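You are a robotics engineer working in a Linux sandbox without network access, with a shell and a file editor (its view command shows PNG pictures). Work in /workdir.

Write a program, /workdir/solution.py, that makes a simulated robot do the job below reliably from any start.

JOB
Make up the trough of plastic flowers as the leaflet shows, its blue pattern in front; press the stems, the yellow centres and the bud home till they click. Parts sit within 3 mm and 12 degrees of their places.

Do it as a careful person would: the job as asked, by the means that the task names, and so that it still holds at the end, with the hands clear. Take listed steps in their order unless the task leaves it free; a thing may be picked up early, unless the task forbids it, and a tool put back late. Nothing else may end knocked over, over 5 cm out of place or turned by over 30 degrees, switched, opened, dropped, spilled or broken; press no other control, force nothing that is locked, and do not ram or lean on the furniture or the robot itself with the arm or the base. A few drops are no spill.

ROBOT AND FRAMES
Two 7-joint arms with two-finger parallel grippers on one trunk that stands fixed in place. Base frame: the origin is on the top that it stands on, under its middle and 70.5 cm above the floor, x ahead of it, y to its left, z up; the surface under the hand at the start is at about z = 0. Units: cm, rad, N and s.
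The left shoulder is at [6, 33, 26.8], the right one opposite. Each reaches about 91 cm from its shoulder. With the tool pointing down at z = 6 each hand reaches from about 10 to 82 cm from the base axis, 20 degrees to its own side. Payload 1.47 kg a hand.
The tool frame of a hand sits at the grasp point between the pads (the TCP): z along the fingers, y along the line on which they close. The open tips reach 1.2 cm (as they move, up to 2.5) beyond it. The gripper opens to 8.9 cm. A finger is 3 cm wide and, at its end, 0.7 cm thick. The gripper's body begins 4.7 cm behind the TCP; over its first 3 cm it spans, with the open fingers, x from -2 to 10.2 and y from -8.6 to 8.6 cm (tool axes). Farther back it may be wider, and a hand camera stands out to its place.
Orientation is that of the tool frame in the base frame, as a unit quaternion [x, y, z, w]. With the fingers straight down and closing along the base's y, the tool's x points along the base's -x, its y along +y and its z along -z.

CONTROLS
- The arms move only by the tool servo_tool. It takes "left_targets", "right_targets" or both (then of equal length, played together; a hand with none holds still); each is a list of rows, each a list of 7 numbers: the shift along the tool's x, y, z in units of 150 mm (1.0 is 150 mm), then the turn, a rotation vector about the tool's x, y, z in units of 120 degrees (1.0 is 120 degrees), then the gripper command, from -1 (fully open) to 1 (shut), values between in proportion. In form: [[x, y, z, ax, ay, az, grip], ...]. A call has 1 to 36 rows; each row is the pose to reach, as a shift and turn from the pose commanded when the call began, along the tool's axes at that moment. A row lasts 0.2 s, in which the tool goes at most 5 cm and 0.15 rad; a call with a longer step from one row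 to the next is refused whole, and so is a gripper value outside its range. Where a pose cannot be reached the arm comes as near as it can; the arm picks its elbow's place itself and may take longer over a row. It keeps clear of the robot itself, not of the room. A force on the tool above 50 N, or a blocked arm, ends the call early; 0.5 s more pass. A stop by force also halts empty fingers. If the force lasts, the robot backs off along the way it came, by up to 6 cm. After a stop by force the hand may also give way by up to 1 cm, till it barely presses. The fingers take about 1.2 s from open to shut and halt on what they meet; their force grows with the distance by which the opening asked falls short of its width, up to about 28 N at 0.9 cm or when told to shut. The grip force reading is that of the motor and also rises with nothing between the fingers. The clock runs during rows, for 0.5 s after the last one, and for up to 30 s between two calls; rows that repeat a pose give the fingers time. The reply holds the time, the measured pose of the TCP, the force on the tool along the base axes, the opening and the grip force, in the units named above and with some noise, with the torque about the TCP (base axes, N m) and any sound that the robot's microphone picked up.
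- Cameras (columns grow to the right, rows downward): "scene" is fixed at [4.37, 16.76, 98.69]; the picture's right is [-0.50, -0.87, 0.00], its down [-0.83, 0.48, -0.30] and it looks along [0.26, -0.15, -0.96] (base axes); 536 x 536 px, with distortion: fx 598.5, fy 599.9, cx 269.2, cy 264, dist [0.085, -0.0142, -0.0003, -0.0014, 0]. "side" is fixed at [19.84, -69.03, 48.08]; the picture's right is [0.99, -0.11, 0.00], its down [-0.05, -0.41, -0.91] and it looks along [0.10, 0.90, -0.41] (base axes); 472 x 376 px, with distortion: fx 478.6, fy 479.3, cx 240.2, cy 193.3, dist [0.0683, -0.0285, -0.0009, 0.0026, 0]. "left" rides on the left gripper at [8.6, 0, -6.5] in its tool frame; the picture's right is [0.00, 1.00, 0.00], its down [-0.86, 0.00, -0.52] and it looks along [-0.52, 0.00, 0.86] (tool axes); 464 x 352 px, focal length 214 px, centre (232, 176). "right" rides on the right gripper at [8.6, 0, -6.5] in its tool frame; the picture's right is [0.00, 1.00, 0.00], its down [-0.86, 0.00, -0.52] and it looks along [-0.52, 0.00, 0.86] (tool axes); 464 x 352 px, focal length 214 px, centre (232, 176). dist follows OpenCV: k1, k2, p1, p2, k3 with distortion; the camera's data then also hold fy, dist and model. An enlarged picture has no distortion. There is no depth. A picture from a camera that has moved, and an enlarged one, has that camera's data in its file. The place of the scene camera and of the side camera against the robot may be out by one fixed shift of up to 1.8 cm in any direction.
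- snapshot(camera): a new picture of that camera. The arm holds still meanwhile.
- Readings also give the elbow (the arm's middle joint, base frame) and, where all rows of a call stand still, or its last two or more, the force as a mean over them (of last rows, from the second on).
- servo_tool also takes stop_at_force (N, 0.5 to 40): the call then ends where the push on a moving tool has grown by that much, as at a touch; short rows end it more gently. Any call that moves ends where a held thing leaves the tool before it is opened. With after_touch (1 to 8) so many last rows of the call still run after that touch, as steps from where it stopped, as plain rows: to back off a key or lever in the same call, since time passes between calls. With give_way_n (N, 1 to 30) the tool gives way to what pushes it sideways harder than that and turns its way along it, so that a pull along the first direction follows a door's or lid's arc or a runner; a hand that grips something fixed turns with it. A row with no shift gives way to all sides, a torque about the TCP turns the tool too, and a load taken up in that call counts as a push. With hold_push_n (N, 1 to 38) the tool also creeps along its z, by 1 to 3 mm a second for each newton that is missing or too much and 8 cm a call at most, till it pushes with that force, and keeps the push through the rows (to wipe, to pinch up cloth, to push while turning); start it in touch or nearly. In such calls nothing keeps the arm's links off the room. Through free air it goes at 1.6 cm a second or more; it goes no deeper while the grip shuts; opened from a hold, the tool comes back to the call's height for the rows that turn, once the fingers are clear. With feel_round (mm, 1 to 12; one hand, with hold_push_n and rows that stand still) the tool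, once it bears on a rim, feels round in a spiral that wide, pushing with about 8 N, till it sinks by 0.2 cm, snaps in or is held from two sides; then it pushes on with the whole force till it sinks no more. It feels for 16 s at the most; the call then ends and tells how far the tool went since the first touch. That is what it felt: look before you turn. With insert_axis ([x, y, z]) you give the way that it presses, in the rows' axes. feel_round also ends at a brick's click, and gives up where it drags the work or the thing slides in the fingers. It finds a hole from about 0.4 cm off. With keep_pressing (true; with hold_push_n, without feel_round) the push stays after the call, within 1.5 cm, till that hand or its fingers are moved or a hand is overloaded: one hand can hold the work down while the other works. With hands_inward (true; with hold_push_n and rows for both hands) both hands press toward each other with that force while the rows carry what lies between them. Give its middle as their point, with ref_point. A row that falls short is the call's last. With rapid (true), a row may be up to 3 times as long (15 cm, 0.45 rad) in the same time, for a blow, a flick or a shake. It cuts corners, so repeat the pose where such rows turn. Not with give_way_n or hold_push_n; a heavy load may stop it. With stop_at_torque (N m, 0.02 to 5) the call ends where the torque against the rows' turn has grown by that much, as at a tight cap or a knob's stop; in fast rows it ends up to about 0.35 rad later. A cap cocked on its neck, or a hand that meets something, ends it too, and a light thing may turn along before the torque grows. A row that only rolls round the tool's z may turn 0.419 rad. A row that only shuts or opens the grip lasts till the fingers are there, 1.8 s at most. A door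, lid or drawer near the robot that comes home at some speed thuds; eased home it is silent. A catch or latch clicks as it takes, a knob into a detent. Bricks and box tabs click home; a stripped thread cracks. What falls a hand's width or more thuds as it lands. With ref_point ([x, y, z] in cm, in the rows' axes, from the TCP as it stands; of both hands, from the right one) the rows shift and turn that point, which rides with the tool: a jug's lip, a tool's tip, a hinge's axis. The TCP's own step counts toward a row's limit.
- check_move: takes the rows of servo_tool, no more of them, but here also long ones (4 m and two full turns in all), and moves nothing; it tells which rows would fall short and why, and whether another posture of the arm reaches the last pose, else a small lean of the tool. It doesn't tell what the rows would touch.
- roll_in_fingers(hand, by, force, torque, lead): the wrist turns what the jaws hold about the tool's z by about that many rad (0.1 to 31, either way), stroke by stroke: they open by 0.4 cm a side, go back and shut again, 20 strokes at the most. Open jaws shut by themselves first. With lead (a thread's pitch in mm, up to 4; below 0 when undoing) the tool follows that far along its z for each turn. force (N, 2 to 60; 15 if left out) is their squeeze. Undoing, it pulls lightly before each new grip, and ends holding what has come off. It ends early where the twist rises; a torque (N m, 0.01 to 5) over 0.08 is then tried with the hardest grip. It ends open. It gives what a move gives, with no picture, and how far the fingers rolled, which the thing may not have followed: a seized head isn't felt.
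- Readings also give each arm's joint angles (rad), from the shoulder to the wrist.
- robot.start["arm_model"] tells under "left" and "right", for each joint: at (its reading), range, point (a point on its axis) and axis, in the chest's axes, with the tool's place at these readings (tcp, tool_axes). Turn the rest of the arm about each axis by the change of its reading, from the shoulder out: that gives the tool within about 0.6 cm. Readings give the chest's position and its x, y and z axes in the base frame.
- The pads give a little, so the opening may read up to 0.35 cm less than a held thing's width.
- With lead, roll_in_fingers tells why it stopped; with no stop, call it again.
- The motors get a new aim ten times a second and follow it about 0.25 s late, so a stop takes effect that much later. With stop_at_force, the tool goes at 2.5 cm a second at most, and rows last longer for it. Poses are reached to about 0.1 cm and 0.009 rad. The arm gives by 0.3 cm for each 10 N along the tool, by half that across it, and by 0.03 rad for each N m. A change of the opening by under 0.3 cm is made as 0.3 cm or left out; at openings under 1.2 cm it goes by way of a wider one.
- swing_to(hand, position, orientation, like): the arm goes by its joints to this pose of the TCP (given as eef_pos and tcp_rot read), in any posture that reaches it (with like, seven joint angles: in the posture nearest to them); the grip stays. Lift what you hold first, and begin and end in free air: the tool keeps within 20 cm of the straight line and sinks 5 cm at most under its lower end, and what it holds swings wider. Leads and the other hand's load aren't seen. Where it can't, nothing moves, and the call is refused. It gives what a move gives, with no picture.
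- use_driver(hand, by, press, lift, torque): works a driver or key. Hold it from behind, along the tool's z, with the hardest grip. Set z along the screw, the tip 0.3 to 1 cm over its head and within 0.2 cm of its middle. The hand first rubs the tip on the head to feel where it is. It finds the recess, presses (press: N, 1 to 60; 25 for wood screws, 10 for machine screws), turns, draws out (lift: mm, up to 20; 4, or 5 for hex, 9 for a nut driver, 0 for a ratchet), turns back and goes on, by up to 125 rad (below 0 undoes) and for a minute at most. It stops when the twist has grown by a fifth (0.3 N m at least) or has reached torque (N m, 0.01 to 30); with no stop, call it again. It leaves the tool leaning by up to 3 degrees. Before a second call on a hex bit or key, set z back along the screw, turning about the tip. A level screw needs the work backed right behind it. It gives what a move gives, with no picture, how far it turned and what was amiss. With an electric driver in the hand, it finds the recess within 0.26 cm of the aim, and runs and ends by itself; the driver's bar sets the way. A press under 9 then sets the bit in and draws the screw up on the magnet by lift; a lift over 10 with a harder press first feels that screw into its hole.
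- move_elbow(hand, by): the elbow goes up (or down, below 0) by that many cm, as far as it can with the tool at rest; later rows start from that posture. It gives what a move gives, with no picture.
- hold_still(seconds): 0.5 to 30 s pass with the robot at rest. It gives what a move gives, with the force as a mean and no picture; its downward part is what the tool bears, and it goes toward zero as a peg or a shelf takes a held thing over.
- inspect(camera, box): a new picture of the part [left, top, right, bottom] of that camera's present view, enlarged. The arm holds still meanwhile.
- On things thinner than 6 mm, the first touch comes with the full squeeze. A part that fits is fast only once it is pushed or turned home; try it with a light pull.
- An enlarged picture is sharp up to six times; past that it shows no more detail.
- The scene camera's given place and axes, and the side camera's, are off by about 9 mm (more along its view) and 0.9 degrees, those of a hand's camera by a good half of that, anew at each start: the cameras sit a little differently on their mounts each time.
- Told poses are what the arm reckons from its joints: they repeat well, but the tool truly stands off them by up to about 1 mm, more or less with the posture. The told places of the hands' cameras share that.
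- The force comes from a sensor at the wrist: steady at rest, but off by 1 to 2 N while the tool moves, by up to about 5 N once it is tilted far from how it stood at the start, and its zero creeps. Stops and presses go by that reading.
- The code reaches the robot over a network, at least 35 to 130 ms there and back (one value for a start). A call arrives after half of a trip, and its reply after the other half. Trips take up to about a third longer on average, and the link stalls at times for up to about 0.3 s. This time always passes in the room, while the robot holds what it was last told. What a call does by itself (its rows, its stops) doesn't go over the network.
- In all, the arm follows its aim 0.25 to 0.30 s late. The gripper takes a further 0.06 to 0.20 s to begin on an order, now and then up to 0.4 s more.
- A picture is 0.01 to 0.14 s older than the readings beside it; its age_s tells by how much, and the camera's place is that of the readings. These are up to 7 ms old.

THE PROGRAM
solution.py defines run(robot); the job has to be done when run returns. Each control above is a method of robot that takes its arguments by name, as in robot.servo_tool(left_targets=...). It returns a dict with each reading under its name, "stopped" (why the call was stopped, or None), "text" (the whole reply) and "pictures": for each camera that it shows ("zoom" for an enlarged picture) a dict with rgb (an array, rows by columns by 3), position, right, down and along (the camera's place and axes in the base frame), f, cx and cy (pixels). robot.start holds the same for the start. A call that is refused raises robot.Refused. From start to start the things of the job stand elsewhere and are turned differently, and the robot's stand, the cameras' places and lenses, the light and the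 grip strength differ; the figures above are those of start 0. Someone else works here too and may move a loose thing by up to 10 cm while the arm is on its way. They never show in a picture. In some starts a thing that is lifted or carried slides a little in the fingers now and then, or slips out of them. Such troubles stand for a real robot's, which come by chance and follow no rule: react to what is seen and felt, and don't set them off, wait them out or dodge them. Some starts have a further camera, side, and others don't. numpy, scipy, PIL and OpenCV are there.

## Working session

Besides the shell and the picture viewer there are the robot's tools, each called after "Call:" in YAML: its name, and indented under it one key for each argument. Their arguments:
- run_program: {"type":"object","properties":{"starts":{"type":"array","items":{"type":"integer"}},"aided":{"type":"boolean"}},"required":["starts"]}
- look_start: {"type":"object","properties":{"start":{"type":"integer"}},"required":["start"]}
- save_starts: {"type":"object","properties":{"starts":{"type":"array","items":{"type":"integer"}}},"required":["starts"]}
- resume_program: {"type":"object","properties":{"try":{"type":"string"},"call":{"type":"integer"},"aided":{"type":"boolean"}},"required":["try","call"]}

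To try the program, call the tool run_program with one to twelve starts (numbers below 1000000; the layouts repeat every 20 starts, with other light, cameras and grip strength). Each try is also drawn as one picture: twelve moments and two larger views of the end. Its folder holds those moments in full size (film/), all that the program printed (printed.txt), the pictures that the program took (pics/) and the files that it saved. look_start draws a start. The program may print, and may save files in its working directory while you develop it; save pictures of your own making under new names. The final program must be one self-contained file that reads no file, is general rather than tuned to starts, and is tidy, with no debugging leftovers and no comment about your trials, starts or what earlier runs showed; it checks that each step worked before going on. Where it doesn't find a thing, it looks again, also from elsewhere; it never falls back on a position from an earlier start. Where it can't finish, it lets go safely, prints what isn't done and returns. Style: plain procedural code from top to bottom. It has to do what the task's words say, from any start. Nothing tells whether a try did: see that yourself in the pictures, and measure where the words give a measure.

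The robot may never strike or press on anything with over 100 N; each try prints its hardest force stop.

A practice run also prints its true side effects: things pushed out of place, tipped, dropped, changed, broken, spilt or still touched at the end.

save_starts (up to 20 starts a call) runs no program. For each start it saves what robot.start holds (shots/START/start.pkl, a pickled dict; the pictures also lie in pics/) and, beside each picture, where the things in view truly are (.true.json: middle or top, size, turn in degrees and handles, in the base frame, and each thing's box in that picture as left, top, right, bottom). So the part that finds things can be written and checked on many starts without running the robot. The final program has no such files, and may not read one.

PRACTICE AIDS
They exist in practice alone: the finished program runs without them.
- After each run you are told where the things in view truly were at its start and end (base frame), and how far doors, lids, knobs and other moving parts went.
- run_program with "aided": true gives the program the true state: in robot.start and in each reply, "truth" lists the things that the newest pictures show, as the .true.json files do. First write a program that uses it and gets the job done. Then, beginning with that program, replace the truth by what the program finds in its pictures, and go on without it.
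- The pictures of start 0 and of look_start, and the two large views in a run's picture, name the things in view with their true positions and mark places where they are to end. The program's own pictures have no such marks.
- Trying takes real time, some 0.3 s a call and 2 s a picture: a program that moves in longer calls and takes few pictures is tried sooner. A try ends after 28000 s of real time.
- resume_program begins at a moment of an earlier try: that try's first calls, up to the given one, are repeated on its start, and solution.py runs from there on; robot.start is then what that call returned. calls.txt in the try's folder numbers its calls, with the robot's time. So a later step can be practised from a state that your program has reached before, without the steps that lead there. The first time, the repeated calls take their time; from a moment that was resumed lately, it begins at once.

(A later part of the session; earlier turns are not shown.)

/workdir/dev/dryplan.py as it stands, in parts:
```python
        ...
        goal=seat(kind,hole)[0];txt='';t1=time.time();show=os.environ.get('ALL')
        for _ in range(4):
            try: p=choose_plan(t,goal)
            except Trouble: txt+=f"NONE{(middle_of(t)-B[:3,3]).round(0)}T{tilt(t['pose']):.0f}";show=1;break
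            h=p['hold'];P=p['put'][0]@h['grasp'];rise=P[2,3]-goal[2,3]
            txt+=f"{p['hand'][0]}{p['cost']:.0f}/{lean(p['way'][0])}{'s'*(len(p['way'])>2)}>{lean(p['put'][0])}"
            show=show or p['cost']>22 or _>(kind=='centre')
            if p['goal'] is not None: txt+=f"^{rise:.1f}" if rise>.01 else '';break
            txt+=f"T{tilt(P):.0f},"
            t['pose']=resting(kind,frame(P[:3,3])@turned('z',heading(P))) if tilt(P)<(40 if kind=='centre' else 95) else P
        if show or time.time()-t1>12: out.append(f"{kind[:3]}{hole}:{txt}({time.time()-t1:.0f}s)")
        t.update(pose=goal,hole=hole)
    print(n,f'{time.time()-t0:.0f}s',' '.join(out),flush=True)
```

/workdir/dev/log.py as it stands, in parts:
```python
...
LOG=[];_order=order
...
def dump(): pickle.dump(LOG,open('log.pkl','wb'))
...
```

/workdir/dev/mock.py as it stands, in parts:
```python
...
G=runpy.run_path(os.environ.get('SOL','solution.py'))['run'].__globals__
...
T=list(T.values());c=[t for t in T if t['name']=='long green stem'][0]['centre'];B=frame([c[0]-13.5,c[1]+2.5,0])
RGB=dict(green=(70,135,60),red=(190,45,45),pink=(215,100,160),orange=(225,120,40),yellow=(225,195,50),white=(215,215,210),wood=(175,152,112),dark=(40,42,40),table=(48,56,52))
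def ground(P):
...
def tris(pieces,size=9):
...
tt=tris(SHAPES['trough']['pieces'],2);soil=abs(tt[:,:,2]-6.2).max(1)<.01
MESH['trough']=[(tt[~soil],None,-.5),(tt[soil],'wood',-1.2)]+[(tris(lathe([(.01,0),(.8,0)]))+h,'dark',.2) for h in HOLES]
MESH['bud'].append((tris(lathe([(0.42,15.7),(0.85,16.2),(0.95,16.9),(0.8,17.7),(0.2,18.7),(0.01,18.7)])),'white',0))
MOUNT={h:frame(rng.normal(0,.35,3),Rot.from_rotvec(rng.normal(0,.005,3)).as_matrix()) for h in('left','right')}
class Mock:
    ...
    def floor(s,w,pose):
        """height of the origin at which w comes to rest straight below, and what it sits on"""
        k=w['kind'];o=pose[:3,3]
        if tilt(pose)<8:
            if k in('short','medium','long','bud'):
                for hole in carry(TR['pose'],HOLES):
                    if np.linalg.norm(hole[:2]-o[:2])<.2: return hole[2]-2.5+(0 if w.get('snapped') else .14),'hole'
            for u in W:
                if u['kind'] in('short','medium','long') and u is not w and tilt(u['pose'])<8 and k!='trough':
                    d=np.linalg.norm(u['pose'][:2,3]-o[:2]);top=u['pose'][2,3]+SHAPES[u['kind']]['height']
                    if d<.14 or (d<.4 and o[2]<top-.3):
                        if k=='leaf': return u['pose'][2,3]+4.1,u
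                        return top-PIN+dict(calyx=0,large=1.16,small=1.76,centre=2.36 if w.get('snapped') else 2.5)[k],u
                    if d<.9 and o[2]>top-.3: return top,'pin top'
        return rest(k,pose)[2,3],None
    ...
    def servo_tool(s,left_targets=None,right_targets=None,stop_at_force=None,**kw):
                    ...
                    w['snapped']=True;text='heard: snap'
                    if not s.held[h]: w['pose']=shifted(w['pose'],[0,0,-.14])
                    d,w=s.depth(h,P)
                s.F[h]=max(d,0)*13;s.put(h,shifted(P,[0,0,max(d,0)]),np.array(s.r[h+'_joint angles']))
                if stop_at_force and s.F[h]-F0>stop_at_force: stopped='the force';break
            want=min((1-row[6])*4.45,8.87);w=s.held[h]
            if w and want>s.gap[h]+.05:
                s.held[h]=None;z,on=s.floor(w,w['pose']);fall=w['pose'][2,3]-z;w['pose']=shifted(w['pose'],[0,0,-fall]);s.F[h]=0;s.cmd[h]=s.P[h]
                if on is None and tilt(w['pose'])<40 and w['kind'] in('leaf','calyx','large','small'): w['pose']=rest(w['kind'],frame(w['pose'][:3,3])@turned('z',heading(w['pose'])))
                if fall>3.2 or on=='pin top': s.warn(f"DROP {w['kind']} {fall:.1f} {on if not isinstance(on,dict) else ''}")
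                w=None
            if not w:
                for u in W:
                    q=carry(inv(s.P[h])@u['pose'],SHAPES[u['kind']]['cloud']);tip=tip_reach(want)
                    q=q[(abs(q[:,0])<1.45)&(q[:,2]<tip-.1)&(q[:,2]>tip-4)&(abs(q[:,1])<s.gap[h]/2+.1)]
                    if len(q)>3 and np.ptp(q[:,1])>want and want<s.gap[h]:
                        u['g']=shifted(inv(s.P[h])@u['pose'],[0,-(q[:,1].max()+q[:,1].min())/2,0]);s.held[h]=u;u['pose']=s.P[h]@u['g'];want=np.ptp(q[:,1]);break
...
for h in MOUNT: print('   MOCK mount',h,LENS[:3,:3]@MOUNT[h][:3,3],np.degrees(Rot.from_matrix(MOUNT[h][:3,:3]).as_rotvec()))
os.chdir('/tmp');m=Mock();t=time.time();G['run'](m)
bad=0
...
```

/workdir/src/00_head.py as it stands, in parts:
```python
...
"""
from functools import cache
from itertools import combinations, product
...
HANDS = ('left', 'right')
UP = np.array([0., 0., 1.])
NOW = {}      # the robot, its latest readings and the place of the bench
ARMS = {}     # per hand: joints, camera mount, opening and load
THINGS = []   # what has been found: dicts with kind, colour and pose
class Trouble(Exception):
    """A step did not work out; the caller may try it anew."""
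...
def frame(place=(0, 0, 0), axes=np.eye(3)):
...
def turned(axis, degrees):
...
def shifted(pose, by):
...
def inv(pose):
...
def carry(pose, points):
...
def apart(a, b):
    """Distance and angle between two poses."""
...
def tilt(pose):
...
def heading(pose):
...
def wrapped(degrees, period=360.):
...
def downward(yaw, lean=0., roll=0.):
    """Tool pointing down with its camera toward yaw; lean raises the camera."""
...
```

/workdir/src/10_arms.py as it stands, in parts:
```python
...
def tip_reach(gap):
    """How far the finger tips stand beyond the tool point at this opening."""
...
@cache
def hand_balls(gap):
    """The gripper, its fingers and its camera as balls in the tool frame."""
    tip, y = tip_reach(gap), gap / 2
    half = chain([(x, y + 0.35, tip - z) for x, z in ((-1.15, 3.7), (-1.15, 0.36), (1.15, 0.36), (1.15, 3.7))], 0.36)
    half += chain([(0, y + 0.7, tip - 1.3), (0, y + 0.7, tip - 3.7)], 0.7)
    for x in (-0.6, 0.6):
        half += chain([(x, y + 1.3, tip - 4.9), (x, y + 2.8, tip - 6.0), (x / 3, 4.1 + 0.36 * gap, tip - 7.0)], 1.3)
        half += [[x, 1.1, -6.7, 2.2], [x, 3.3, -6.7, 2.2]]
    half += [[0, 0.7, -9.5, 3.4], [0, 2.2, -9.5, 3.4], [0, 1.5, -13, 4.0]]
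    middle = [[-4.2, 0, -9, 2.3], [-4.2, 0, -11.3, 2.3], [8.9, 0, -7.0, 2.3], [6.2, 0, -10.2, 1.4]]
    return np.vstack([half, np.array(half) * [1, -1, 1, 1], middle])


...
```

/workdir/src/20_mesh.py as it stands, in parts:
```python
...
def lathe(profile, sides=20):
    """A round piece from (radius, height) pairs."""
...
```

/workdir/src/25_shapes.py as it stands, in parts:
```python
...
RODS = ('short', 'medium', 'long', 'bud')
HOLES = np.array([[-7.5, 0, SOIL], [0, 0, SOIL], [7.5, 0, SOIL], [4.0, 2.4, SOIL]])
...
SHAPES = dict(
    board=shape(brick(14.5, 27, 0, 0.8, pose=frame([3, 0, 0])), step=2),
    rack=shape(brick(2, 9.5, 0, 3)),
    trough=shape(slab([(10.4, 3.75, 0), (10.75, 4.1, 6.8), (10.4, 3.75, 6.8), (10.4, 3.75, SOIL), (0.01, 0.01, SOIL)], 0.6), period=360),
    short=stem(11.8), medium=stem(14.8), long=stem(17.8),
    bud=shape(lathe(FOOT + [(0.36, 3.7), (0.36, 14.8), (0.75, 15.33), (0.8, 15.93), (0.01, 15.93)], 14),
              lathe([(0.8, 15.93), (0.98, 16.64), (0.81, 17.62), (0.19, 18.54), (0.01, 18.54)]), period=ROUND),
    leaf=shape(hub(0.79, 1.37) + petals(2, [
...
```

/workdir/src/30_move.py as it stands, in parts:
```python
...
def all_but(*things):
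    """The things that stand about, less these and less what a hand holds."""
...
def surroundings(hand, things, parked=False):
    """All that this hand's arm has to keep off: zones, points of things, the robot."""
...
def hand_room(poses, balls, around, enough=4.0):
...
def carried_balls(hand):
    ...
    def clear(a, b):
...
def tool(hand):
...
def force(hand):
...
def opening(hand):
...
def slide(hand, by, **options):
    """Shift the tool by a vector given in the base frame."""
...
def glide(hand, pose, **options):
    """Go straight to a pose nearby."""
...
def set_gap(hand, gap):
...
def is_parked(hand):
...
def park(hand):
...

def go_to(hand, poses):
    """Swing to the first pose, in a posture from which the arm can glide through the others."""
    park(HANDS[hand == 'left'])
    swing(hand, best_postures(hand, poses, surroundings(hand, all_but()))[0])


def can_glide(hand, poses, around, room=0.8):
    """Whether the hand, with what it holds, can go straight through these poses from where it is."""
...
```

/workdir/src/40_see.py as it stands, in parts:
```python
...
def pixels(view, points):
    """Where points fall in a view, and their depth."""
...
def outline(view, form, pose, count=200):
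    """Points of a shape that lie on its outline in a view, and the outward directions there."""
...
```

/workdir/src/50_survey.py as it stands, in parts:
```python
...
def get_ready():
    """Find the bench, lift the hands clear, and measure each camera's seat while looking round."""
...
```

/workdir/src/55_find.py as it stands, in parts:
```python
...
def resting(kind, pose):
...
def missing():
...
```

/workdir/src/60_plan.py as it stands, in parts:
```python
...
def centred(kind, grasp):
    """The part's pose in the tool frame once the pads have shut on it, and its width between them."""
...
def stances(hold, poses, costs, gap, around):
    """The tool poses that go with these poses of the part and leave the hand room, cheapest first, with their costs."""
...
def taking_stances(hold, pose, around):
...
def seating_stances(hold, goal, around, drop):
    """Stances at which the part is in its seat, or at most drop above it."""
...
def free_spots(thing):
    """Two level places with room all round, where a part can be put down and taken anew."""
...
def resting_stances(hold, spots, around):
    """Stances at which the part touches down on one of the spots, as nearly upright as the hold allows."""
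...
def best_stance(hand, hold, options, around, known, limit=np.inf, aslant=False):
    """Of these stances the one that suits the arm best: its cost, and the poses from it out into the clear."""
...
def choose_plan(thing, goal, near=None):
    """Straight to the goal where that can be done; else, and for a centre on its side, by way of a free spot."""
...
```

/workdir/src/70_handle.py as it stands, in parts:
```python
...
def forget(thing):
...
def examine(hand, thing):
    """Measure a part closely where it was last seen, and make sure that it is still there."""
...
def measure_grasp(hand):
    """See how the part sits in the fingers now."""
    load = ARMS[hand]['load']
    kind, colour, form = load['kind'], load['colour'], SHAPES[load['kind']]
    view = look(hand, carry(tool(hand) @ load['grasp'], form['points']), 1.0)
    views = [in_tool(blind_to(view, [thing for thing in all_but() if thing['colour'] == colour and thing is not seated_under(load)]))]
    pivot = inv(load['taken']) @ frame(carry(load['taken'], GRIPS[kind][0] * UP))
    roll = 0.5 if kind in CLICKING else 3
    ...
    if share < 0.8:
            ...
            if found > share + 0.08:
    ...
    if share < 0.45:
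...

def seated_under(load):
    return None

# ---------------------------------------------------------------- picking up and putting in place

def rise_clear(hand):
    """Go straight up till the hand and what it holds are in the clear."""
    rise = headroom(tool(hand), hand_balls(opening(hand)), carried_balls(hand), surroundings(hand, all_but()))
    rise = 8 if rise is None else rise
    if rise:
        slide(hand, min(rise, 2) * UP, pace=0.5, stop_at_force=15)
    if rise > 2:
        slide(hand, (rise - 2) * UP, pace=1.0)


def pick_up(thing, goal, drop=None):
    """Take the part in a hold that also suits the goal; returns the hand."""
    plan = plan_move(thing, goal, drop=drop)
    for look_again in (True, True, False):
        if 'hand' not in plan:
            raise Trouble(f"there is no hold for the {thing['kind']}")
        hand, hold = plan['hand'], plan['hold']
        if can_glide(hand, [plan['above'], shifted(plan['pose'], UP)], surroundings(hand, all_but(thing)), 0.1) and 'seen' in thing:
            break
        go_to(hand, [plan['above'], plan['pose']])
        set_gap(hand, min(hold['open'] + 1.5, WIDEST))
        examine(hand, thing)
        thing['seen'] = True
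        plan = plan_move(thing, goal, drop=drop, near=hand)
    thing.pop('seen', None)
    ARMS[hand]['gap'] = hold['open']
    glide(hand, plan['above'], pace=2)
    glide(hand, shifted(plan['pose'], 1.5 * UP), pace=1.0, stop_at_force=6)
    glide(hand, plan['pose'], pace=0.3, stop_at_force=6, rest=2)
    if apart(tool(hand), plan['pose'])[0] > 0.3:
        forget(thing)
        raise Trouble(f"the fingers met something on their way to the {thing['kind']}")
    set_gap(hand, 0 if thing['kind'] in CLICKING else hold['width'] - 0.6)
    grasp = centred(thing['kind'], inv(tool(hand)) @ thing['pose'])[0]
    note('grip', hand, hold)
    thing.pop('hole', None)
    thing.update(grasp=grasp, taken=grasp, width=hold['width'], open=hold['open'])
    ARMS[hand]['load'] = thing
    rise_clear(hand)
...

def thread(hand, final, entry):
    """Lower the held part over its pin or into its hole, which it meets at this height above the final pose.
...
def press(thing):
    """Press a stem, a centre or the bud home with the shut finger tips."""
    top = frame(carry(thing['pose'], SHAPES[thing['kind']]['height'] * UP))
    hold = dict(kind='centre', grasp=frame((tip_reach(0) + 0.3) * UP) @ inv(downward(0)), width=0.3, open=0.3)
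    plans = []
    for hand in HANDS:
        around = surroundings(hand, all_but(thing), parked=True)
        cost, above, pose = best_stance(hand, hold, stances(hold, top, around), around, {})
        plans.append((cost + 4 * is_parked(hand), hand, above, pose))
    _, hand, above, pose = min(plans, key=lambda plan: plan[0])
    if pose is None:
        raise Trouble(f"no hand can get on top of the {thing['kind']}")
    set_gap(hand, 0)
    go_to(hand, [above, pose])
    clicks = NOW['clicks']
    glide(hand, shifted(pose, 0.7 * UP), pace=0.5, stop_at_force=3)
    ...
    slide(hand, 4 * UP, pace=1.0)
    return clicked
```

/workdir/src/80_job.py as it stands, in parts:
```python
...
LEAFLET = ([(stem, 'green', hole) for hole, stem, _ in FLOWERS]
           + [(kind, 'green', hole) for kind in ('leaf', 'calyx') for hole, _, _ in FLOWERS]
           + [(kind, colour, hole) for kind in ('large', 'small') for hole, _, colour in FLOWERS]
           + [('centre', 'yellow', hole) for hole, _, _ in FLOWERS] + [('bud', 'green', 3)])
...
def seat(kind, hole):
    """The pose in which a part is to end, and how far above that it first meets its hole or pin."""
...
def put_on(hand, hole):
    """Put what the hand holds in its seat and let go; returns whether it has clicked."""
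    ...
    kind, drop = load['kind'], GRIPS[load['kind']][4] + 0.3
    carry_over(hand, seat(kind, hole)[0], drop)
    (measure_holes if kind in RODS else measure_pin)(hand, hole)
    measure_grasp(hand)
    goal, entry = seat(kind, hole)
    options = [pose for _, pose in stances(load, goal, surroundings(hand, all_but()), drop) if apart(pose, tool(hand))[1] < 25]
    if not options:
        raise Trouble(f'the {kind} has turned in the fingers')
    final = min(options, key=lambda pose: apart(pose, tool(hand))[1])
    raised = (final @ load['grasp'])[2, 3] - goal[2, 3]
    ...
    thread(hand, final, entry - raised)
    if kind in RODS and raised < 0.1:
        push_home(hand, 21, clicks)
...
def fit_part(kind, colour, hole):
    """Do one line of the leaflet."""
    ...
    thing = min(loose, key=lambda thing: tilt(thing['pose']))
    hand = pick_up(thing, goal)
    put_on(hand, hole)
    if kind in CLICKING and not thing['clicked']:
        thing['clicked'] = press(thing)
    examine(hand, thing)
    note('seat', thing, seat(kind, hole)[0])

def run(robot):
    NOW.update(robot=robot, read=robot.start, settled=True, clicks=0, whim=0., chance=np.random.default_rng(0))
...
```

```bash
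cd /workdir; python - <<'E'
s=open('/workdir/src/70_handle.py').read()
a=s.index("def seated_under");b=s.index("def thread")
s=s[:a]+'''# ---------------------------------------------------------------- picking up and putting in place

def rise_clear(hand):
    """Go straight up till the hand and what it holds are in the clear."""
    rises = np.arange(0, 21.)
    room = hand_room([shifted(tool(hand), rise * UP) for rise in rises], carried_balls(hand), surroundings(hand, all_but()), IN_THE_CLEAR)
    rise = rises[room.argmax()]
    if rise:
        slide(hand, min(rise, 2) * UP, pace=0.5, stop_at_force=15)
    if rise > 2:
        slide(hand, (rise - 2) * UP, pace=1.0)


def pick_up(thing, goal):
    """Take the part in a hold that suits the goal, or else one that suits a free spot; returns the plan."""
    plan = choose_plan(thing, goal)
    for looks in range(4):
        hand, hold, (pose, *way) = plan['hand'], plan['hold'], plan['way']
        if looks and apart(tool(hand), way[-1])[1] < 35 and can_glide(hand, way[-1:], surroundings(hand, all_but()), 0.6):
            break
        go_to(hand, [*way[::-1], pose], hold['open'])
        examine(hand, thing)
        plan = choose_plan(thing, goal, hand)
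    else:
        raise Trouble(f"no hold for the {thing['kind']} could be settled on")
    ARMS[hand]['gap'] = hold['open']
    glide(hand, way[-1], pace=2, rest=2)
    for stop, pace in [(stop, 0.5) for stop in way[:-1]] + [(shifted(pose, UP), 0.5), (pose, 0.2)]:
        if glide(hand, stop, pace=pace, stop_at_force=5)['stopped'] and apart(tool(hand), pose)[0] > 0.25:
            forget(thing)
            raise Trouble(f"the fingers met something on their way to the {thing['kind']}")
    set_gap(hand, 0 if thing['kind'] in CLICKING else hold['width'] - 0.6)
    grasp = centred(thing['kind'], inv(tool(hand)) @ thing['pose'])[0]
    note('grip', hand, plan, thing)
    thing.pop('hole', None)
    thing.update(grasp=grasp, taken=grasp, width=hold['width'], open=hold['open'])
    ARMS[hand]['load'] = thing
    for stop in way:
        glide(hand, stop, pace=0.5, stop_at_force=15)
    measure_grasp(hand)
    return plan


def carry_over(hand, options):
    """Bring what the hand holds to hang over the best of these stances, and return that stance."""
    load, around = ARMS[hand]['load'], surroundings(hand, all_but())
    way = best_stance(hand, load, options, around, {})[1]
    if not way:
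        raise Trouble(f"the {load['kind']} cannot be brought to its place in this hold")
    poses = [shifted(way[0], rise * UP) for rise in np.arange(0, way[1][2, 3] - way[0][2, 3] + 1.1)]
    go_to(hand, [poses[hand_room(poses, carried_balls(hand), around, IN_THE_CLEAR).argmax()], *way])
    return way[0]


def let_go(hand):
    """Open as far as there is room for, up to the opening that went round the part."""
    load, around = ARMS[hand]['load'], surroundings(hand, all_but())
    gaps = np.linspace(load['open'], load['width'] + LET_GO, 4)
    load['pose'] = tool(hand) @ load['grasp']
    set_gap(hand, next((gap for gap in gaps if hand_room([tool(hand)], hand_balls(gap), around)[0] > 0.2), gaps[-1]))
    ARMS[hand]['load'] = None


def put_down(hand):
    """Put what the hand holds on a free spot, upright if the hold allows."""
    load = ARMS[hand]['load']
    kind = load['kind']
    pose = carry_over(hand, resting_stances(load, free_spots(load), surroundings(hand, all_but())))
    glide(hand, shifted(pose, UP), pace=0.5, stop_at_force=4)
    glide(hand, shifted(pose, -0.1 * UP), pace=0.1, stop_at_force=2.5)
    let_go(hand)
    if tilt(load['pose']) < (45 if kind in CLICKING else 100):
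        load['pose'] = resting(kind, frame(load['pose'][:3, 3]) @ turned('z', heading(load['pose'])))
    note('down', hand, load)
    rise_clear(hand)


'''+s[b:]
s=s.replace(" and thing is not seated_under(load)","")
s=s.replace("""        cost, above, pose = best_stance(hand, hold, stances(hold, top, around), around, {})
        plans.append((cost + 4 * is_parked(hand), hand, above, pose))
    _, hand, above, pose = min(plans, key=lambda plan: plan[0])
    if pose is None:
        raise Trouble(f"no hand can get on top of the {thing['kind']}")
    set_gap(hand, 0)
    go_to(hand, [above, pose])
""","""        cost, way = best_stance(hand, hold, taking_stances(hold, top, around), around, {})
        plans.append((cost + 4 * is_parked(hand), hand, way))
    _, hand, way = min(plans, key=lambda plan: plan[0])
    if not way:
        raise Trouble(f"no hand can get on top of the {thing['kind']}")
    pose = way[0]
    go_to(hand, [shifted(pose, 3 * UP), pose], 0)
""").replace("grasp=frame((tip_reach(0) + 0.3) * UP) @ inv(downward(0)), width=0.3, open=0.3)","grasp=frame(tip_reach(0) * UP) @ inv(downward(0)), width=0.3, open=0.3)")
s=s.replace("""    return clicked
""","""    return hand, clicked
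""")
s=s.replace("""        around = surroundings(hand, all_but(thing), parked=True)
        cost, way = best_stance(hand, hold, taking_stances(hold, top, around), around, {})
""","""        around = surroundings(hand, all_but(thing), parked=True)
        cost, way = best_stance(hand, hold, taking_stances(hold, top, around), around, {})
""")
open('/workdir/src/70_handle.py','w').write(s)
s=open('/workdir/src/30_move.py').read()
s=s.replace('''def go_to(hand, poses):
    """Swing to the first pose, in a posture from which the arm can glide through the others."""
    park(HANDS[hand == 'left'])
''','''def go_to(hand, poses, gap=None):
    """Swing to the first pose, in a posture from which the arm can glide through the others."""
    park(HANDS[hand == 'left'])
    if gap is not None:
        if hand_room([tool(hand)], hand_balls(gap), surroundings(hand, all_but()))[0] < 1:
            slide(hand, 4 * UP, stop_at_force=8)
        set_gap(hand, gap)
''')
open('/workdir/src/30_move.py','w').write(s)
s=open('/workdir/src/10_arms.py').read()
s=s.replace("@cache\ndef hand_balls(gap):","@lru_cache(maxsize=200)\ndef hand_balls(gap):")
open('/workdir/src/10_arms.py','w').write(s)
s=open('/workdir/src/00_head.py').read()
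s=s.replace("import cache","import cache, lru_cache")
open('/workdir/src/00_head.py','w').write(s)
s=open('/workdir/src/80_job.py').read()
s=s.replace("    carry_over(hand, seat(kind, hole)[0], drop)\n","    carry_over(hand, seating_stances(load, seat(kind, hole)[0], surroundings(hand, all_but()), drop))\n")
s=s.replace("""    options = [pose for _, pose in stances(load, goal, surroundings(hand, all_but()), drop) if apart(pose, tool(hand))[1] < 25]
""","""    options = [(cost + apart(pose, tool(hand))[1] / 3, pose) for cost, pose in seating_stances(load, goal, surroundings(hand, all_but()), drop)
               if apart(pose, tool(hand))[1] < 25]
""").replace("final = min(options, key=lambda pose: apart(pose, tool(hand))[1])","final = min(options, key=lambda option: option[0])[1]")
s=s.replace("""    hand = pick_up(thing, goal)
    put_on(hand, hole)
    if kind in CLICKING and not thing['clicked']:
        thing['clicked'] = press(thing)
""","""    for _ in range(4):
        plan = pick_up(thing, goal)
        hand = plan['hand']
        if plan['goal'] is not None:
            break
        put_down(hand)
    else:
        raise Trouble(f'the {colour} {kind} could not be got into a hold that suits its place')
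    put_on(hand, hole)
    if kind in CLICKING and not thing['clicked']:
        hand, thing['clicked'] = press(thing)
""").replace("if kind in RODS and raised < 0.1:","if kind in CLICKING and raised < 0.1:")
s=s[:s.index("def run(robot)")].rstrip()+"\n"
open('/workdir/src/80_job.py','w').write(s)
E
cat >> dev/log.py <<'E'
NOTES=open('notes.txt','w') if __import__('os').getcwd()!='/workdir' else None
VIEWS=[]
def say(*a): print(f"{NOW['read']['time']:.0f}",*a,file=NOTES,flush=True)
def _lean(P): return round(np.degrees(np.arctan2(P[2,0],-P[2,2])))
def _yaw(P): return round(np.degrees(np.arctan2(P[0,1],-P[1,1])))%360
def _shot(tag,views,form,pose,old):
    ims=[]
    for v in views:
        im=np.ascontiguousarray(np.clip(v['smooth'][:,:,::-1],0,255).astype(np.uint8))
        if 'blind' in v: im[::3,::3][v['blind'][::3,::3]>0]=(255,0,0)
        for u in pixels(v,carry(pose,outline(v,form,pose,160)[0]))[0]: cv2.circle(im,tuple(np.round(u*8).astype(int).tolist()),6,(255,255,255),-1,cv2.LINE_AA,3)
        cv2.putText(im,f"{NOW['read']['time']:.0f} {tag}",(3,14),0,0.5,(0,255,255),1);ims.append(im)
    for k,im in enumerate(ims): cv2.imwrite(f"n_{NOW['read']['time']:06.1f}_{tag.split()[0]}_{k}.jpg",im)
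    VIEWS.append(dict(tag=tag,time=NOW['read']['time'],n=len(LOG),pose=pose,old=old,things=[{k:v for k,v in t.items()} for t in THINGS],load={h:ARMS[h]['load'] and dict(ARMS[h]['load']) for h in HANDS}))
def note(what,*a):
    if what in('examine','pin','holes','grasp'):
        t,pose,share,views=a;tag=f"{what}-{t['kind']} s{share:.2f}"
        if pose is None: say(tag);return
        m=SHAPES[t['kind']]['middle'] if what!='pin' else SHAPES[t['kind']]['height']*UP
        if what=='grasp': m=0*m
        d=carry(pose,m)-carry(t['pose'],m);r=np.degrees(Rotation.from_matrix(pose[:3,:3]@t['pose'][:3,:3].T).as_rotvec())
        say(tag,carry(pose,m),'d',d,'r',r.round(0),f"T{tilt(pose):.0f}" if what=='examine' else f"gap {opening(views[0]['hand'])}" if what=='grasp' else '');_shot(tag,views,SHAPES[t['kind']],pose,t['pose'])
    elif what=='grip':
        h,p,t=a;say('GRIP',t['kind'],t['colour'],h,f"c{p['cost']:.0f} lean {_lean(tool(h))} yaw {_yaw(tool(h))} w{p['hold']['width']:.2f} gap {opening(h)} F{NOW['read'][h+'_grasp_force']}",force(h),'off',(tool(h)-p['way'][0])[:3,3],'seat' if p['goal'] is not None else 'stage')
    elif what=='thread':
        h,o,left,entry,aim=a;say('thread',o,f'left {left:.2f} entry {entry:.2f} lean {_lean(aim)} yaw {_yaw(aim)}','off',(tool(h)-aim)[:2,3],force(h))
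    elif what=='push':
        h,s,b,n,c=a;say('push',n,c,force(h),(tool(h)-s)[:3,3])
    elif what=='down':
        h,t=a;say('down',t['pose'][:3,3],f'lean {_lean(tool(h))} yaw {_yaw(tool(h))}',force(h))
    elif what=='seat':
        t,g=a;o=inv(g)@t['pose'];say('SEAT',t['kind'],t['hole'],o[:3,3],f"T{tilt(o):.0f} spin {wrapped(heading(o),SHAPES[t['kind']]['period']):.0f}",t.get('clicked'))
    else: say(what,*a)
def finish():
    LOG.append(dict(tag='end',arms={h:(ARMS[h]['mount'],ARMS[h].get('cast')) for h in HANDS},bench=NOW.get('bench'),views=VIEWS,things=THINGS,first=NOW.get('first')));dump()
E
cat > dev/t10.py <<'E'
import traceback,copy
def run(robot):
    NOW.update(robot=robot, read=robot.start, settled=True, clicks=0, whim=0., chance=np.random.default_rng(0))
    try:
        get_ready();NOW['first']=copy.deepcopy(THINGS);say('missing',missing())
        for kind, colour, hole in LEAFLET:
            fit_part(kind, colour, hole)
        for h in HANDS: park(h)
    except Exception: say(traceback.format_exc()[-600:]);print(traceback.format_exc()[-200:])
    finally: finish()
E
python - <<'E'
s=open('/workdir/dev/mock.py').read()
s=s.replace("""+[(tris(lathe([(.01,0),(.8,0)]))+h,'dark',.2) for h in HOLES]""","""+[(tris(lathe([(a,0),(b,0)]))+h,c,.2) for h in HOLES for a,b,c in((.01,.52,'black'),(.52,.62,'line'),(.62,.8,'ring'))]""").replace("dark=(40,42,40),","dark=(40,42,40),black=(20,20,20),line=(130,125,105),ring=(78,76,68),")
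s=s.replace("u['pose'][2,3]+4.1,u","u['pose'][2,3]+4.06,u").replace("lathe([(0.42,15.7),(0.85,16.2),(0.95,16.9),(0.8,17.7),(0.2,18.7),(0.01,18.7)])","lathe([(0.8, 15.93), (0.98, 16.64), (0.81, 17.62), (0.19, 18.54), (0.01, 18.54)])")
s=s.replace("if on is None and tilt(w['pose'])<40 and w['kind'] in('leaf','calyx','large','small')","if on is None and (tilt(w['pose'])<100 and w['kind'] in('leaf','calyx','large','small') or tilt(w['pose'])<36)")
s=s.replace("os.chdir('/tmp');m=Mock()","os.makedirs(f'/tmp/mock{N}',exist_ok=True);os.chdir(f'/tmp/mock{N}');os.system('rm -f n_*');G['NOTES']=open('notes.txt','w');m=Mock()")
open('/workdir/dev/mock.py','w').write(s)
E
dev/mkx.sh t10; export OMP_NUM_THREADS=1 OPENBLAS_NUM_THREADS=1; timeout 560 python dev/mock.py 0; head -40 /tmp/mock0/notes.txt | cut -c1-170
```

```text
   MOCK mount left [ 0.49 -0.25  0.04] [ 0.01 -0.67 -0.06]
   MOCK mount right [ 0.32 -0.44 -0.03] [-0.09  0.12  0.3 ]
   MOCK 343 JUMP right [31.06  4.24 27.27]
e(hand, thing)
    ~~~~~~~^^^^^^^^^^^^^
  File "solution.py", line 1472, in examine
    raise Trouble(f'the {colour} {kind} is not where it was')
<run_path>.Trouble: the red small is not where it was

   MOCK not home bud green [ 7.5 13.5  0. ] 0
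   MOCK not home small pink [16.1  5.6  0. ] 13
   MOCK not home small orange [12.6 13.8  0. ] -31
   MOCK not home centre yellow [-20.19 -13.25   0.01] 2
   MOCK not home centre yellow [  6.35 -11.23   0.8 ] 0
   MOCK not home centre yellow [-6.01 -7.66  0.8 ] -7
MOCK start 0: 6 bad, robot time 720, pics 130, calls 497, cpu 83, trough [30.5  8.   0.8] -90
39 missing []
48 examine-short s1.00 [44.01 10.49  6.73] d [-0.   -0.    0.05] r [ 0. -0.  1.] T0
55 GRIP short green left c3 lean 0 yaw 301 w0.82 gap 0.839034154445195 F20.0 [0. 0. 0.] off [0.   0.01 0.  ] seat
59 grasp-short s0.92 [-0.    0.    7.99] d [-0.02  0.01  0.  ] r [-0. -0. -1.] gap 0.839034154445195
70 holes-trough s0.01 [30.49  8.01  4.2 ] d [ 0.    0.02 -0.  ] r [0. 0. 0.] 
70 grasp-short s1.00 [0.   0.01 7.99] d [ 0.01  0.   -0.  ] r [0. 0. 0.] gap 0.839034154445195
78 thread (0, 0) left 0.16 entry 2.50 lean 0 yaw 90 off [0. 0.] [0.   0.   3.42]
82 push 5 True [ 0.   0.  19.8] [-0.01  0.   -0.14]
92 examine-short s1.00 [30.5  15.49 10.43] d [ 0.01 -0.01  0.03] r [ 0. -0.  7.] T0
92 SEAT short 0 [-0.01  0.01  0.03] T0 spin 7 True
104 examine-medium s1.00 [44.02 15.5   8.22] d [ 0.04 -0.    0.01] r [ 0. -0. -1.] T0
111 GRIP medium green left c2 lean 0 yaw 344 w0.82 gap 0.8413167040650258 F20.0 [0. 0. 0.] off [ 0.  0. -0.] seat
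116 grasp-medium s0.94 [-0.01  0.01 10.95] d [ 0.01  0.01 -0.02] r [-0. -0.  0.] gap 0.8413167040650258
124 holes-trough s0.51 [30.5   7.99  4.22] d [ 0.01 -0.02  0.02] r [ 0.  0. -0.] 
124 grasp-medium s0.95 [-0.03  0.01 10.97] d [-0.02  0.    0.02] r [-0. -0.  0.] gap 0.8413167040650258
132 thread (0, 0) left 0.14 entry 2.50 lean 0 yaw 255 off [-0.  0.] [0.   0.   3.16]
136 push 5 True [ 0.    0.   19.54] [ 0.    0.   -0.14]
146 examine-medium s1.00 [30.52  0.5  11.91] d [ 0.01  0.02 -0.01] r [-0.  0. -1.] T0
146 SEAT medium 2 [-0.   -0.   -0.01] T0 spin -1 True
159 examine-long s1.00 [44.01  5.49  9.72] d [-0.01 -0.01  0.02] r [-0. -0.  1.] T0
166 GRIP long green left c3 lean 0 yaw 286 w0.82 gap 0.8275118410355864 F20.0 [0. 0. 0.] off [ 0.   -0.   -0.01] seat
170 grasp-long s1.00 [ 0.01  0.   13.97] d [ 0.01  0.01 -0.  ] r [-0. -0.  2.] gap 0.8275118410355864
182 holes-trough s0.02 [30.5   8.03  4.22] d [ 0.    0.04 -0.  ] r [0. 0. 0.] 
182 grasp-long s0.99 [ 0.02  0.01 13.96] d [ 0.    0.   -0.01] r [-0.  0. -1.] gap 0.8275118410355864
190 thread (0, 0) left 0.16 entry 2.50 lean 0 yaw 76 off [-0. -0.] [0.   0.   3.34]
194 push 5 True [ 0.    0.   19.72] [ 0.    0.   -0.14]
205 examine-long s1.00 [30.5   8.02 13.41] d [-0.   -0.01 -0.  ] r [ 0. -0.  8.] T0
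205 SEAT long 1 [ 0.  0. -0.] T0 spin -7 True
223 examine-leaf s1.04 [33.5  30.49  1.71] d [ 0.04  0.02 -0.01] r [ 0.  0. -0.] T0
229 GRIP leaf green right c9 lean 0 yaw 270 w2.05 gap 1.8814371534850287 F20.0 [0. 0. 0.] off [-0. -0. -0.] seat
233 grasp-leaf s1.00 [ 0.02 -0.    2.95] d [ 0.02 -0.   -0.  ] r [ 0.  0. -0.] gap 1.8814371534850287
244 pin-short s1.00 [30.48 15.47 16.31] d [-0.02 -0.02 -0.04] r [-0.  0.  0.] 
244 grasp-leaf s1.00 [ 0.03 -0.    2.94] d [ 0.01 -0.   -0.01] r [0. 0. 0.] gap 1.8814371534850287
256 thread (0, 0) left -0.10 entry 7.19 lean 0 yaw 330 off [-0.    0.01] [0. 0. 0.]
266 examine-leaf s1.00 [30.44 15.52  9.43] d [-0.05  0.03 -0.01] r [ 0.  0. -0.] T0
266 SEAT leaf 0 [-0.05  0.   -0.01] T0 spin -0 False
277 examine-leaf s1.04 [42.49 30.48  1.7 ] d [ 0.04  0.01 -0.02] r [ 0. -0. -0.] T0
282 GRIP leaf green right c8 lean -15 yaw 270 w2.05 gap 2.04777897475938 F20.0 [0. 0. 0.] off [ 0.    0.01 -0.  ] seat
284 grasp-leaf s1.00 [ 0.34 -0.    3.04] d [ 0.02  0.   -0.  ] r [-0. -0. -0.] gap 2.04777897475938
295 pin-medium s1.00 [30.51  0.51 19.31] d [-0.01 -0.05  0.  ] r [ 0.  0. -0.] 
```

```bash
cd /workdir; wc -l src/* dev/*.py; cat src/00_head.py src/10_arms.py
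```

```text
    78 src/00_head.py
   127 src/10_arms.py
    73 src/20_mesh.py
    48 src/25_shapes.py
   263 src/30_move.py
   264 src/40_see.py
   170 src/50_survey.py
   170 src/55_find.py
   204 src/60_plan.py
   267 src/70_handle.py
    68 src/80_job.py
    44 dev/ba.py
    98 dev/base.py
     9 dev/c0.py
    21 dev/det.py
    30 dev/dry.py
    19 dev/dryplan.py
    25 dev/hull.py
    37 dev/kin0.py
    45 dev/kin1.py
    51 dev/lib.py
    57 dev/log.py
    15 dev/mk.py
    15 dev/ml.py
   163 dev/mock.py
    12 dev/mont.py
    28 dev/pfit.py
    63 dev/plan0.py
    34 dev/q.py
    31 dev/rect.py
    52 dev/shapefit.py
     7 dev/shapes0.py
    10 dev/t1.py
    10 dev/t10.py
    30 dev/t2.py
    22 dev/t3.py
    35 dev/t4.py
    29 dev/t5.py
    22 dev/t6.py
    33 dev/t7.py
    23 dev/t8.py
     7 dev/t9.py
     9 dev/tr.py
    28 dev/why.py
    44 dev/x.py
  2890 total
"""Make up the trough of plastic flowers as the leaflet shows.

Units are cm, N and degrees (joint angles in rad). A pose is a 4 x 4 matrix.
The file runs from the bottom layer up: poses, the arms, the shapes of the
parts, clearance and moves, seeing, handling, and last the job itself.
"""
from functools import cache, lru_cache
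from itertools import combinations, product

import cv2
import numpy as np
from scipy import ndimage
from scipy.optimize import least_squares, linear_sum_assignment
from scipy.spatial import cKDTree
from scipy.spatial.distance import cdist
from scipy.spatial.transform import Rotation

HANDS = ('left', 'right')
UP = np.array([0., 0., 1.])
NOW = {}      # the robot, its latest readings and the place of the bench
ARMS = {}     # per hand: joints, camera mount, opening and load
THINGS = []   # what has been found: dicts with kind, colour and pose


class Trouble(Exception):
    """A step did not work out; the caller may try it anew."""


# ---------------------------------------------------------------- poses

def frame(place=(0, 0, 0), axes=np.eye(3)):
    pose = np.eye(4)
    pose[:3, :3], pose[:3, 3] = axes, place
    return pose


def turned(axis, degrees):
    return frame(axes=Rotation.from_euler(axis, degrees, degrees=True).as_matrix())


def shifted(pose, by):
    return frame(pose[:3, 3] + by, pose[:3, :3])


def inv(pose):
    return frame(-pose[:3, :3].T @ pose[:3, 3], pose[:3, :3].T)


def carry(pose, points):
    return np.asarray(points, float) @ pose[:3, :3].T + pose[:3, 3]


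def unit(vectors):
    return vectors / (np.linalg.norm(vectors, axis=-1, keepdims=True) + 1e-12)


def apart(a, b):
    """Distance and angle between two poses."""
    step = inv(a) @ b
    return np.linalg.norm(step[:3, 3]), np.degrees(Rotation.from_matrix(step[:3, :3]).magnitude())


def tilt(pose):
    return np.degrees(np.arccos(np.clip(pose[2, 2], -1, 1)))


def heading(pose):
    return np.degrees(np.arctan2(pose[1, 0] - pose[0, 1], pose[0, 0] + pose[1, 1]))


def wrapped(degrees, period=360.):
    return (degrees + period / 2) % period - period / 2


def downward(yaw, lean=0., roll=0.):
    """Tool pointing down with its camera toward yaw; lean raises the camera."""
    return turned('z', yaw) @ turned('x', 180) @ turned('y', lean) @ turned('x', roll)


# ---------------------------------------------------------------- the arms

UPPER_ARM = np.array([5.25, 0, 29.3])
FOREARM = np.array([-7.75, 0, 34.25])
WRIST = np.array([-7.6, 0, 24.68])
WIDEST = 8.9


def about_z(angle):
    c, s, o = np.cos(angle), np.sin(angle), np.zeros(len(angle))
    return np.stack([c, -s, o, s, c, o, o, o, o + 1], -1).reshape(-1, 3, 3)


def about_y(angle):
    c, s, o = np.cos(angle), np.sin(angle), np.zeros(len(angle))
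    return np.stack([c, o, s, o, o + 1, o, -s, o, c], -1).reshape(-1, 3, 3)


def read_arms(start):
    for hand in HANDS:
        model = start['arm_model'][hand]
        back, signs = np.eye(3), []
        for axis, at, k in zip(model['axis'], model['at'], (2, 1, 2, 1, 2, 1, 2)):
            signs.append(np.sign((back @ axis)[k]))
            back = back @ Rotation.from_rotvec(-at * unit(np.array(axis))).as_matrix()
        ARMS[hand] = dict(
            signs=np.array(signs), range=np.array(model['range']),
            shoulder=np.array(model['point'][0]) + start['chest position'],
            roll=np.radians(heading(back @ np.array(model['tool_axes']).T)),
            gap=start[hand + '_finger_gap'], load=None, mount=np.eye(4))


def links(hand, joints):
    """Origins and axes of the seven links, for each row of joint angles."""
    arm = ARMS[hand]
    t = np.atleast_2d(joints) * arm['signs']
    axes = [about_z(t[:, 0])]
    for k in range(1, 6):
        axes.append(axes[-1] @ (about_y if k % 2 else about_z)(t[:, k]))
    axes.append(axes[-1] @ about_z(t[:, 6] + arm['roll']))
    shoulder = np.tile(arm['shoulder'], (len(t), 1))
    elbow = shoulder + axes[2] @ UPPER_ARM
    wrist = elbow + axes[3] @ FOREARM
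    origins = [shoulder, shoulder, elbow, elbow, wrist, wrist, wrist + axes[5] @ WRIST]
    return np.stack(origins, 1), np.stack(axes, 1)


def tool_at(hand, joints):
    origins, axes = links(hand, joints)
    return frame(origins[0, 6], axes[0, 6])


def postures(hand, pose, count=240):
    """Joint angles that give this tool pose, sampled along the last joint."""
    arm = ARMS[hand]
    t7 = np.linspace(-3.0, 3.0, count)
    sixth = pose[:3, :3] @ about_z(-t7 - arm['roll'])
    line = pose[:3, 3] - sixth @ WRIST - arm['shoulder']
    span = np.linalg.norm(line, axis=1)
    a, b = np.linalg.norm(UPPER_ARM), np.linalg.norm(FOREARM)
    bend = (span ** 2 - a ** 2 - b ** 2) / (2 * a * b)
    t4 = np.arctan2(*UPPER_ARM[::2]) - np.arctan2(*FOREARM[::2]) + np.arccos(np.clip(bend, -1, 1))
    chord = UPPER_ARM + about_y(t4) @ FOREARM
    slant = np.arctan2(chord[:, 0], chord[:, 2])
    aim = about_z(np.arctan2(line[:, 1], line[:, 0])) @ about_y(np.arccos(line[:, 2] / span))
    y = np.einsum('nji,nj->ni', aim, sixth[:, :, 1])
    swivel = -np.cos(t4 - slant) * y[:, 2] / (np.sin(t4 - slant) * np.hypot(y[:, 0], y[:, 1]) + 1e-12)
    found = []
    for side in (1, -1):
        psi = np.arctan2(y[:, 1], y[:, 0]) + side * np.arccos(np.clip(swivel, -1, 1))
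        third = aim @ about_z(psi) @ about_y(-slant)
        rest = np.swapaxes(third @ about_y(t4), 1, 2) @ sixth
        t5, t6 = np.arctan2(-rest[:, 0, 1], rest[:, 1, 1]), np.arctan2(-rest[:, 2, 0], rest[:, 2, 2])
        for s in (1, -1):
            t1 = np.arctan2(s * third[:, 1, 2], s * third[:, 0, 2])
            t2 = s * np.arccos(np.clip(third[:, 2, 2], -1, 1))
            t3 = np.arctan2(s * third[:, 2, 1], -s * third[:, 2, 0])
            joints = np.stack([t1, t2, t3, t4, t5, t6, t7], 1) * arm['signs']
            inside = ((joints > arm['range'][:, 0] + 0.1) & (joints < arm['range'][:, 1] - 0.1)).all(1)
            found.append(joints[inside & (abs(bend) < 0.985) & (abs(swivel) < 1)])
    return np.concatenate(found)


def tip_reach(gap):
    """How far the finger tips stand beyond the tool point at this opening."""
    return np.sqrt(5.5 ** 2 - (gap / 2 - 0.9) ** 2) - 3.0


def chain(points, radius):
    """Balls (x, y, z, r) along a broken line."""
    balls = [[*points[0], radius]]
        count = int(np.ceil(np.linalg.norm(np.subtract(b, a)) / radius))
        balls += [[*p, radius] for p in np.linspace(a, b, count + 1)[1:]]
    return balls


ARM_HULL = [
    (1, chain([(0, 0, 0), (0, -8, 0), (0, -8, 9), (0, 0, 13), (0, 0, 20)], 5.5)),
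    (2, chain([(-5.25, 0, -9), (-3, -5, -4), (0, -6, 0)], 5.5)),
    (3, chain([(0, 6, 0), (-7.75, 3, 3), (-7.75, 0, 16)], 6.0)),
    (4, chain([(0, 0, -18), (0, 8, -9), (0, 8, 0), (0, -2, 0)], 4.8)),
    (5, chain([(0, 0, 0), (-7.6, 0, 0)], 5.3) + chain([(-7.6, 0, 4), (-7.6, 0, 9)], 4.6))]
ARM_LINK = np.array([k for k, balls in ARM_HULL for _ in balls])
ARM_BALLS = np.array([ball for _, balls in ARM_HULL for ball in balls], float)


@lru_cache(maxsize=200)
def hand_balls(gap):
    """The gripper, its fingers and its camera as balls in the tool frame."""
    tip, y = tip_reach(gap), gap / 2
    half = chain([(x, y + 0.35, tip - z) for x, z in ((-1.15, 3.7), (-1.15, 0.36), (1.15, 0.36), (1.15, 3.7))], 0.36)
    half += chain([(0, y + 0.7, tip - 1.3), (0, y + 0.7, tip - 3.7)], 0.7)
    for x in (-0.6, 0.6):
        half += chain([(x, y + 1.3, tip - 4.9), (x, y + 2.8, tip - 6.0), (x / 3, 4.1 + 0.36 * gap, tip - 7.0)], 1.3)
        half += [[x, 1.1, -6.7, 2.2], [x, 3.3, -6.7, 2.2]]
    half += [[0, 0.7, -9.5, 3.4], [0, 2.2, -9.5, 3.4], [0, 1.5, -13, 4.0]]
    middle = [[-4.2, 0, -9, 2.3], [-4.2, 0, -11.3, 2.3], [8.9, 0, -7.0, 2.3], [6.2, 0, -10.2, 1.4]]
    return np.vstack([half, np.array(half) * [1, -1, 1, 1], middle])


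def arm_points(hand, joints):
    origins, axes = links(hand, joints)
    centres = ARM_BALLS[:, :3] * [1, 1 if hand == 'left' else -1, 1]
    return origins[:, ARM_LINK] + np.einsum('nkij,kj->nki', axes[:, ARM_LINK], centres)
```

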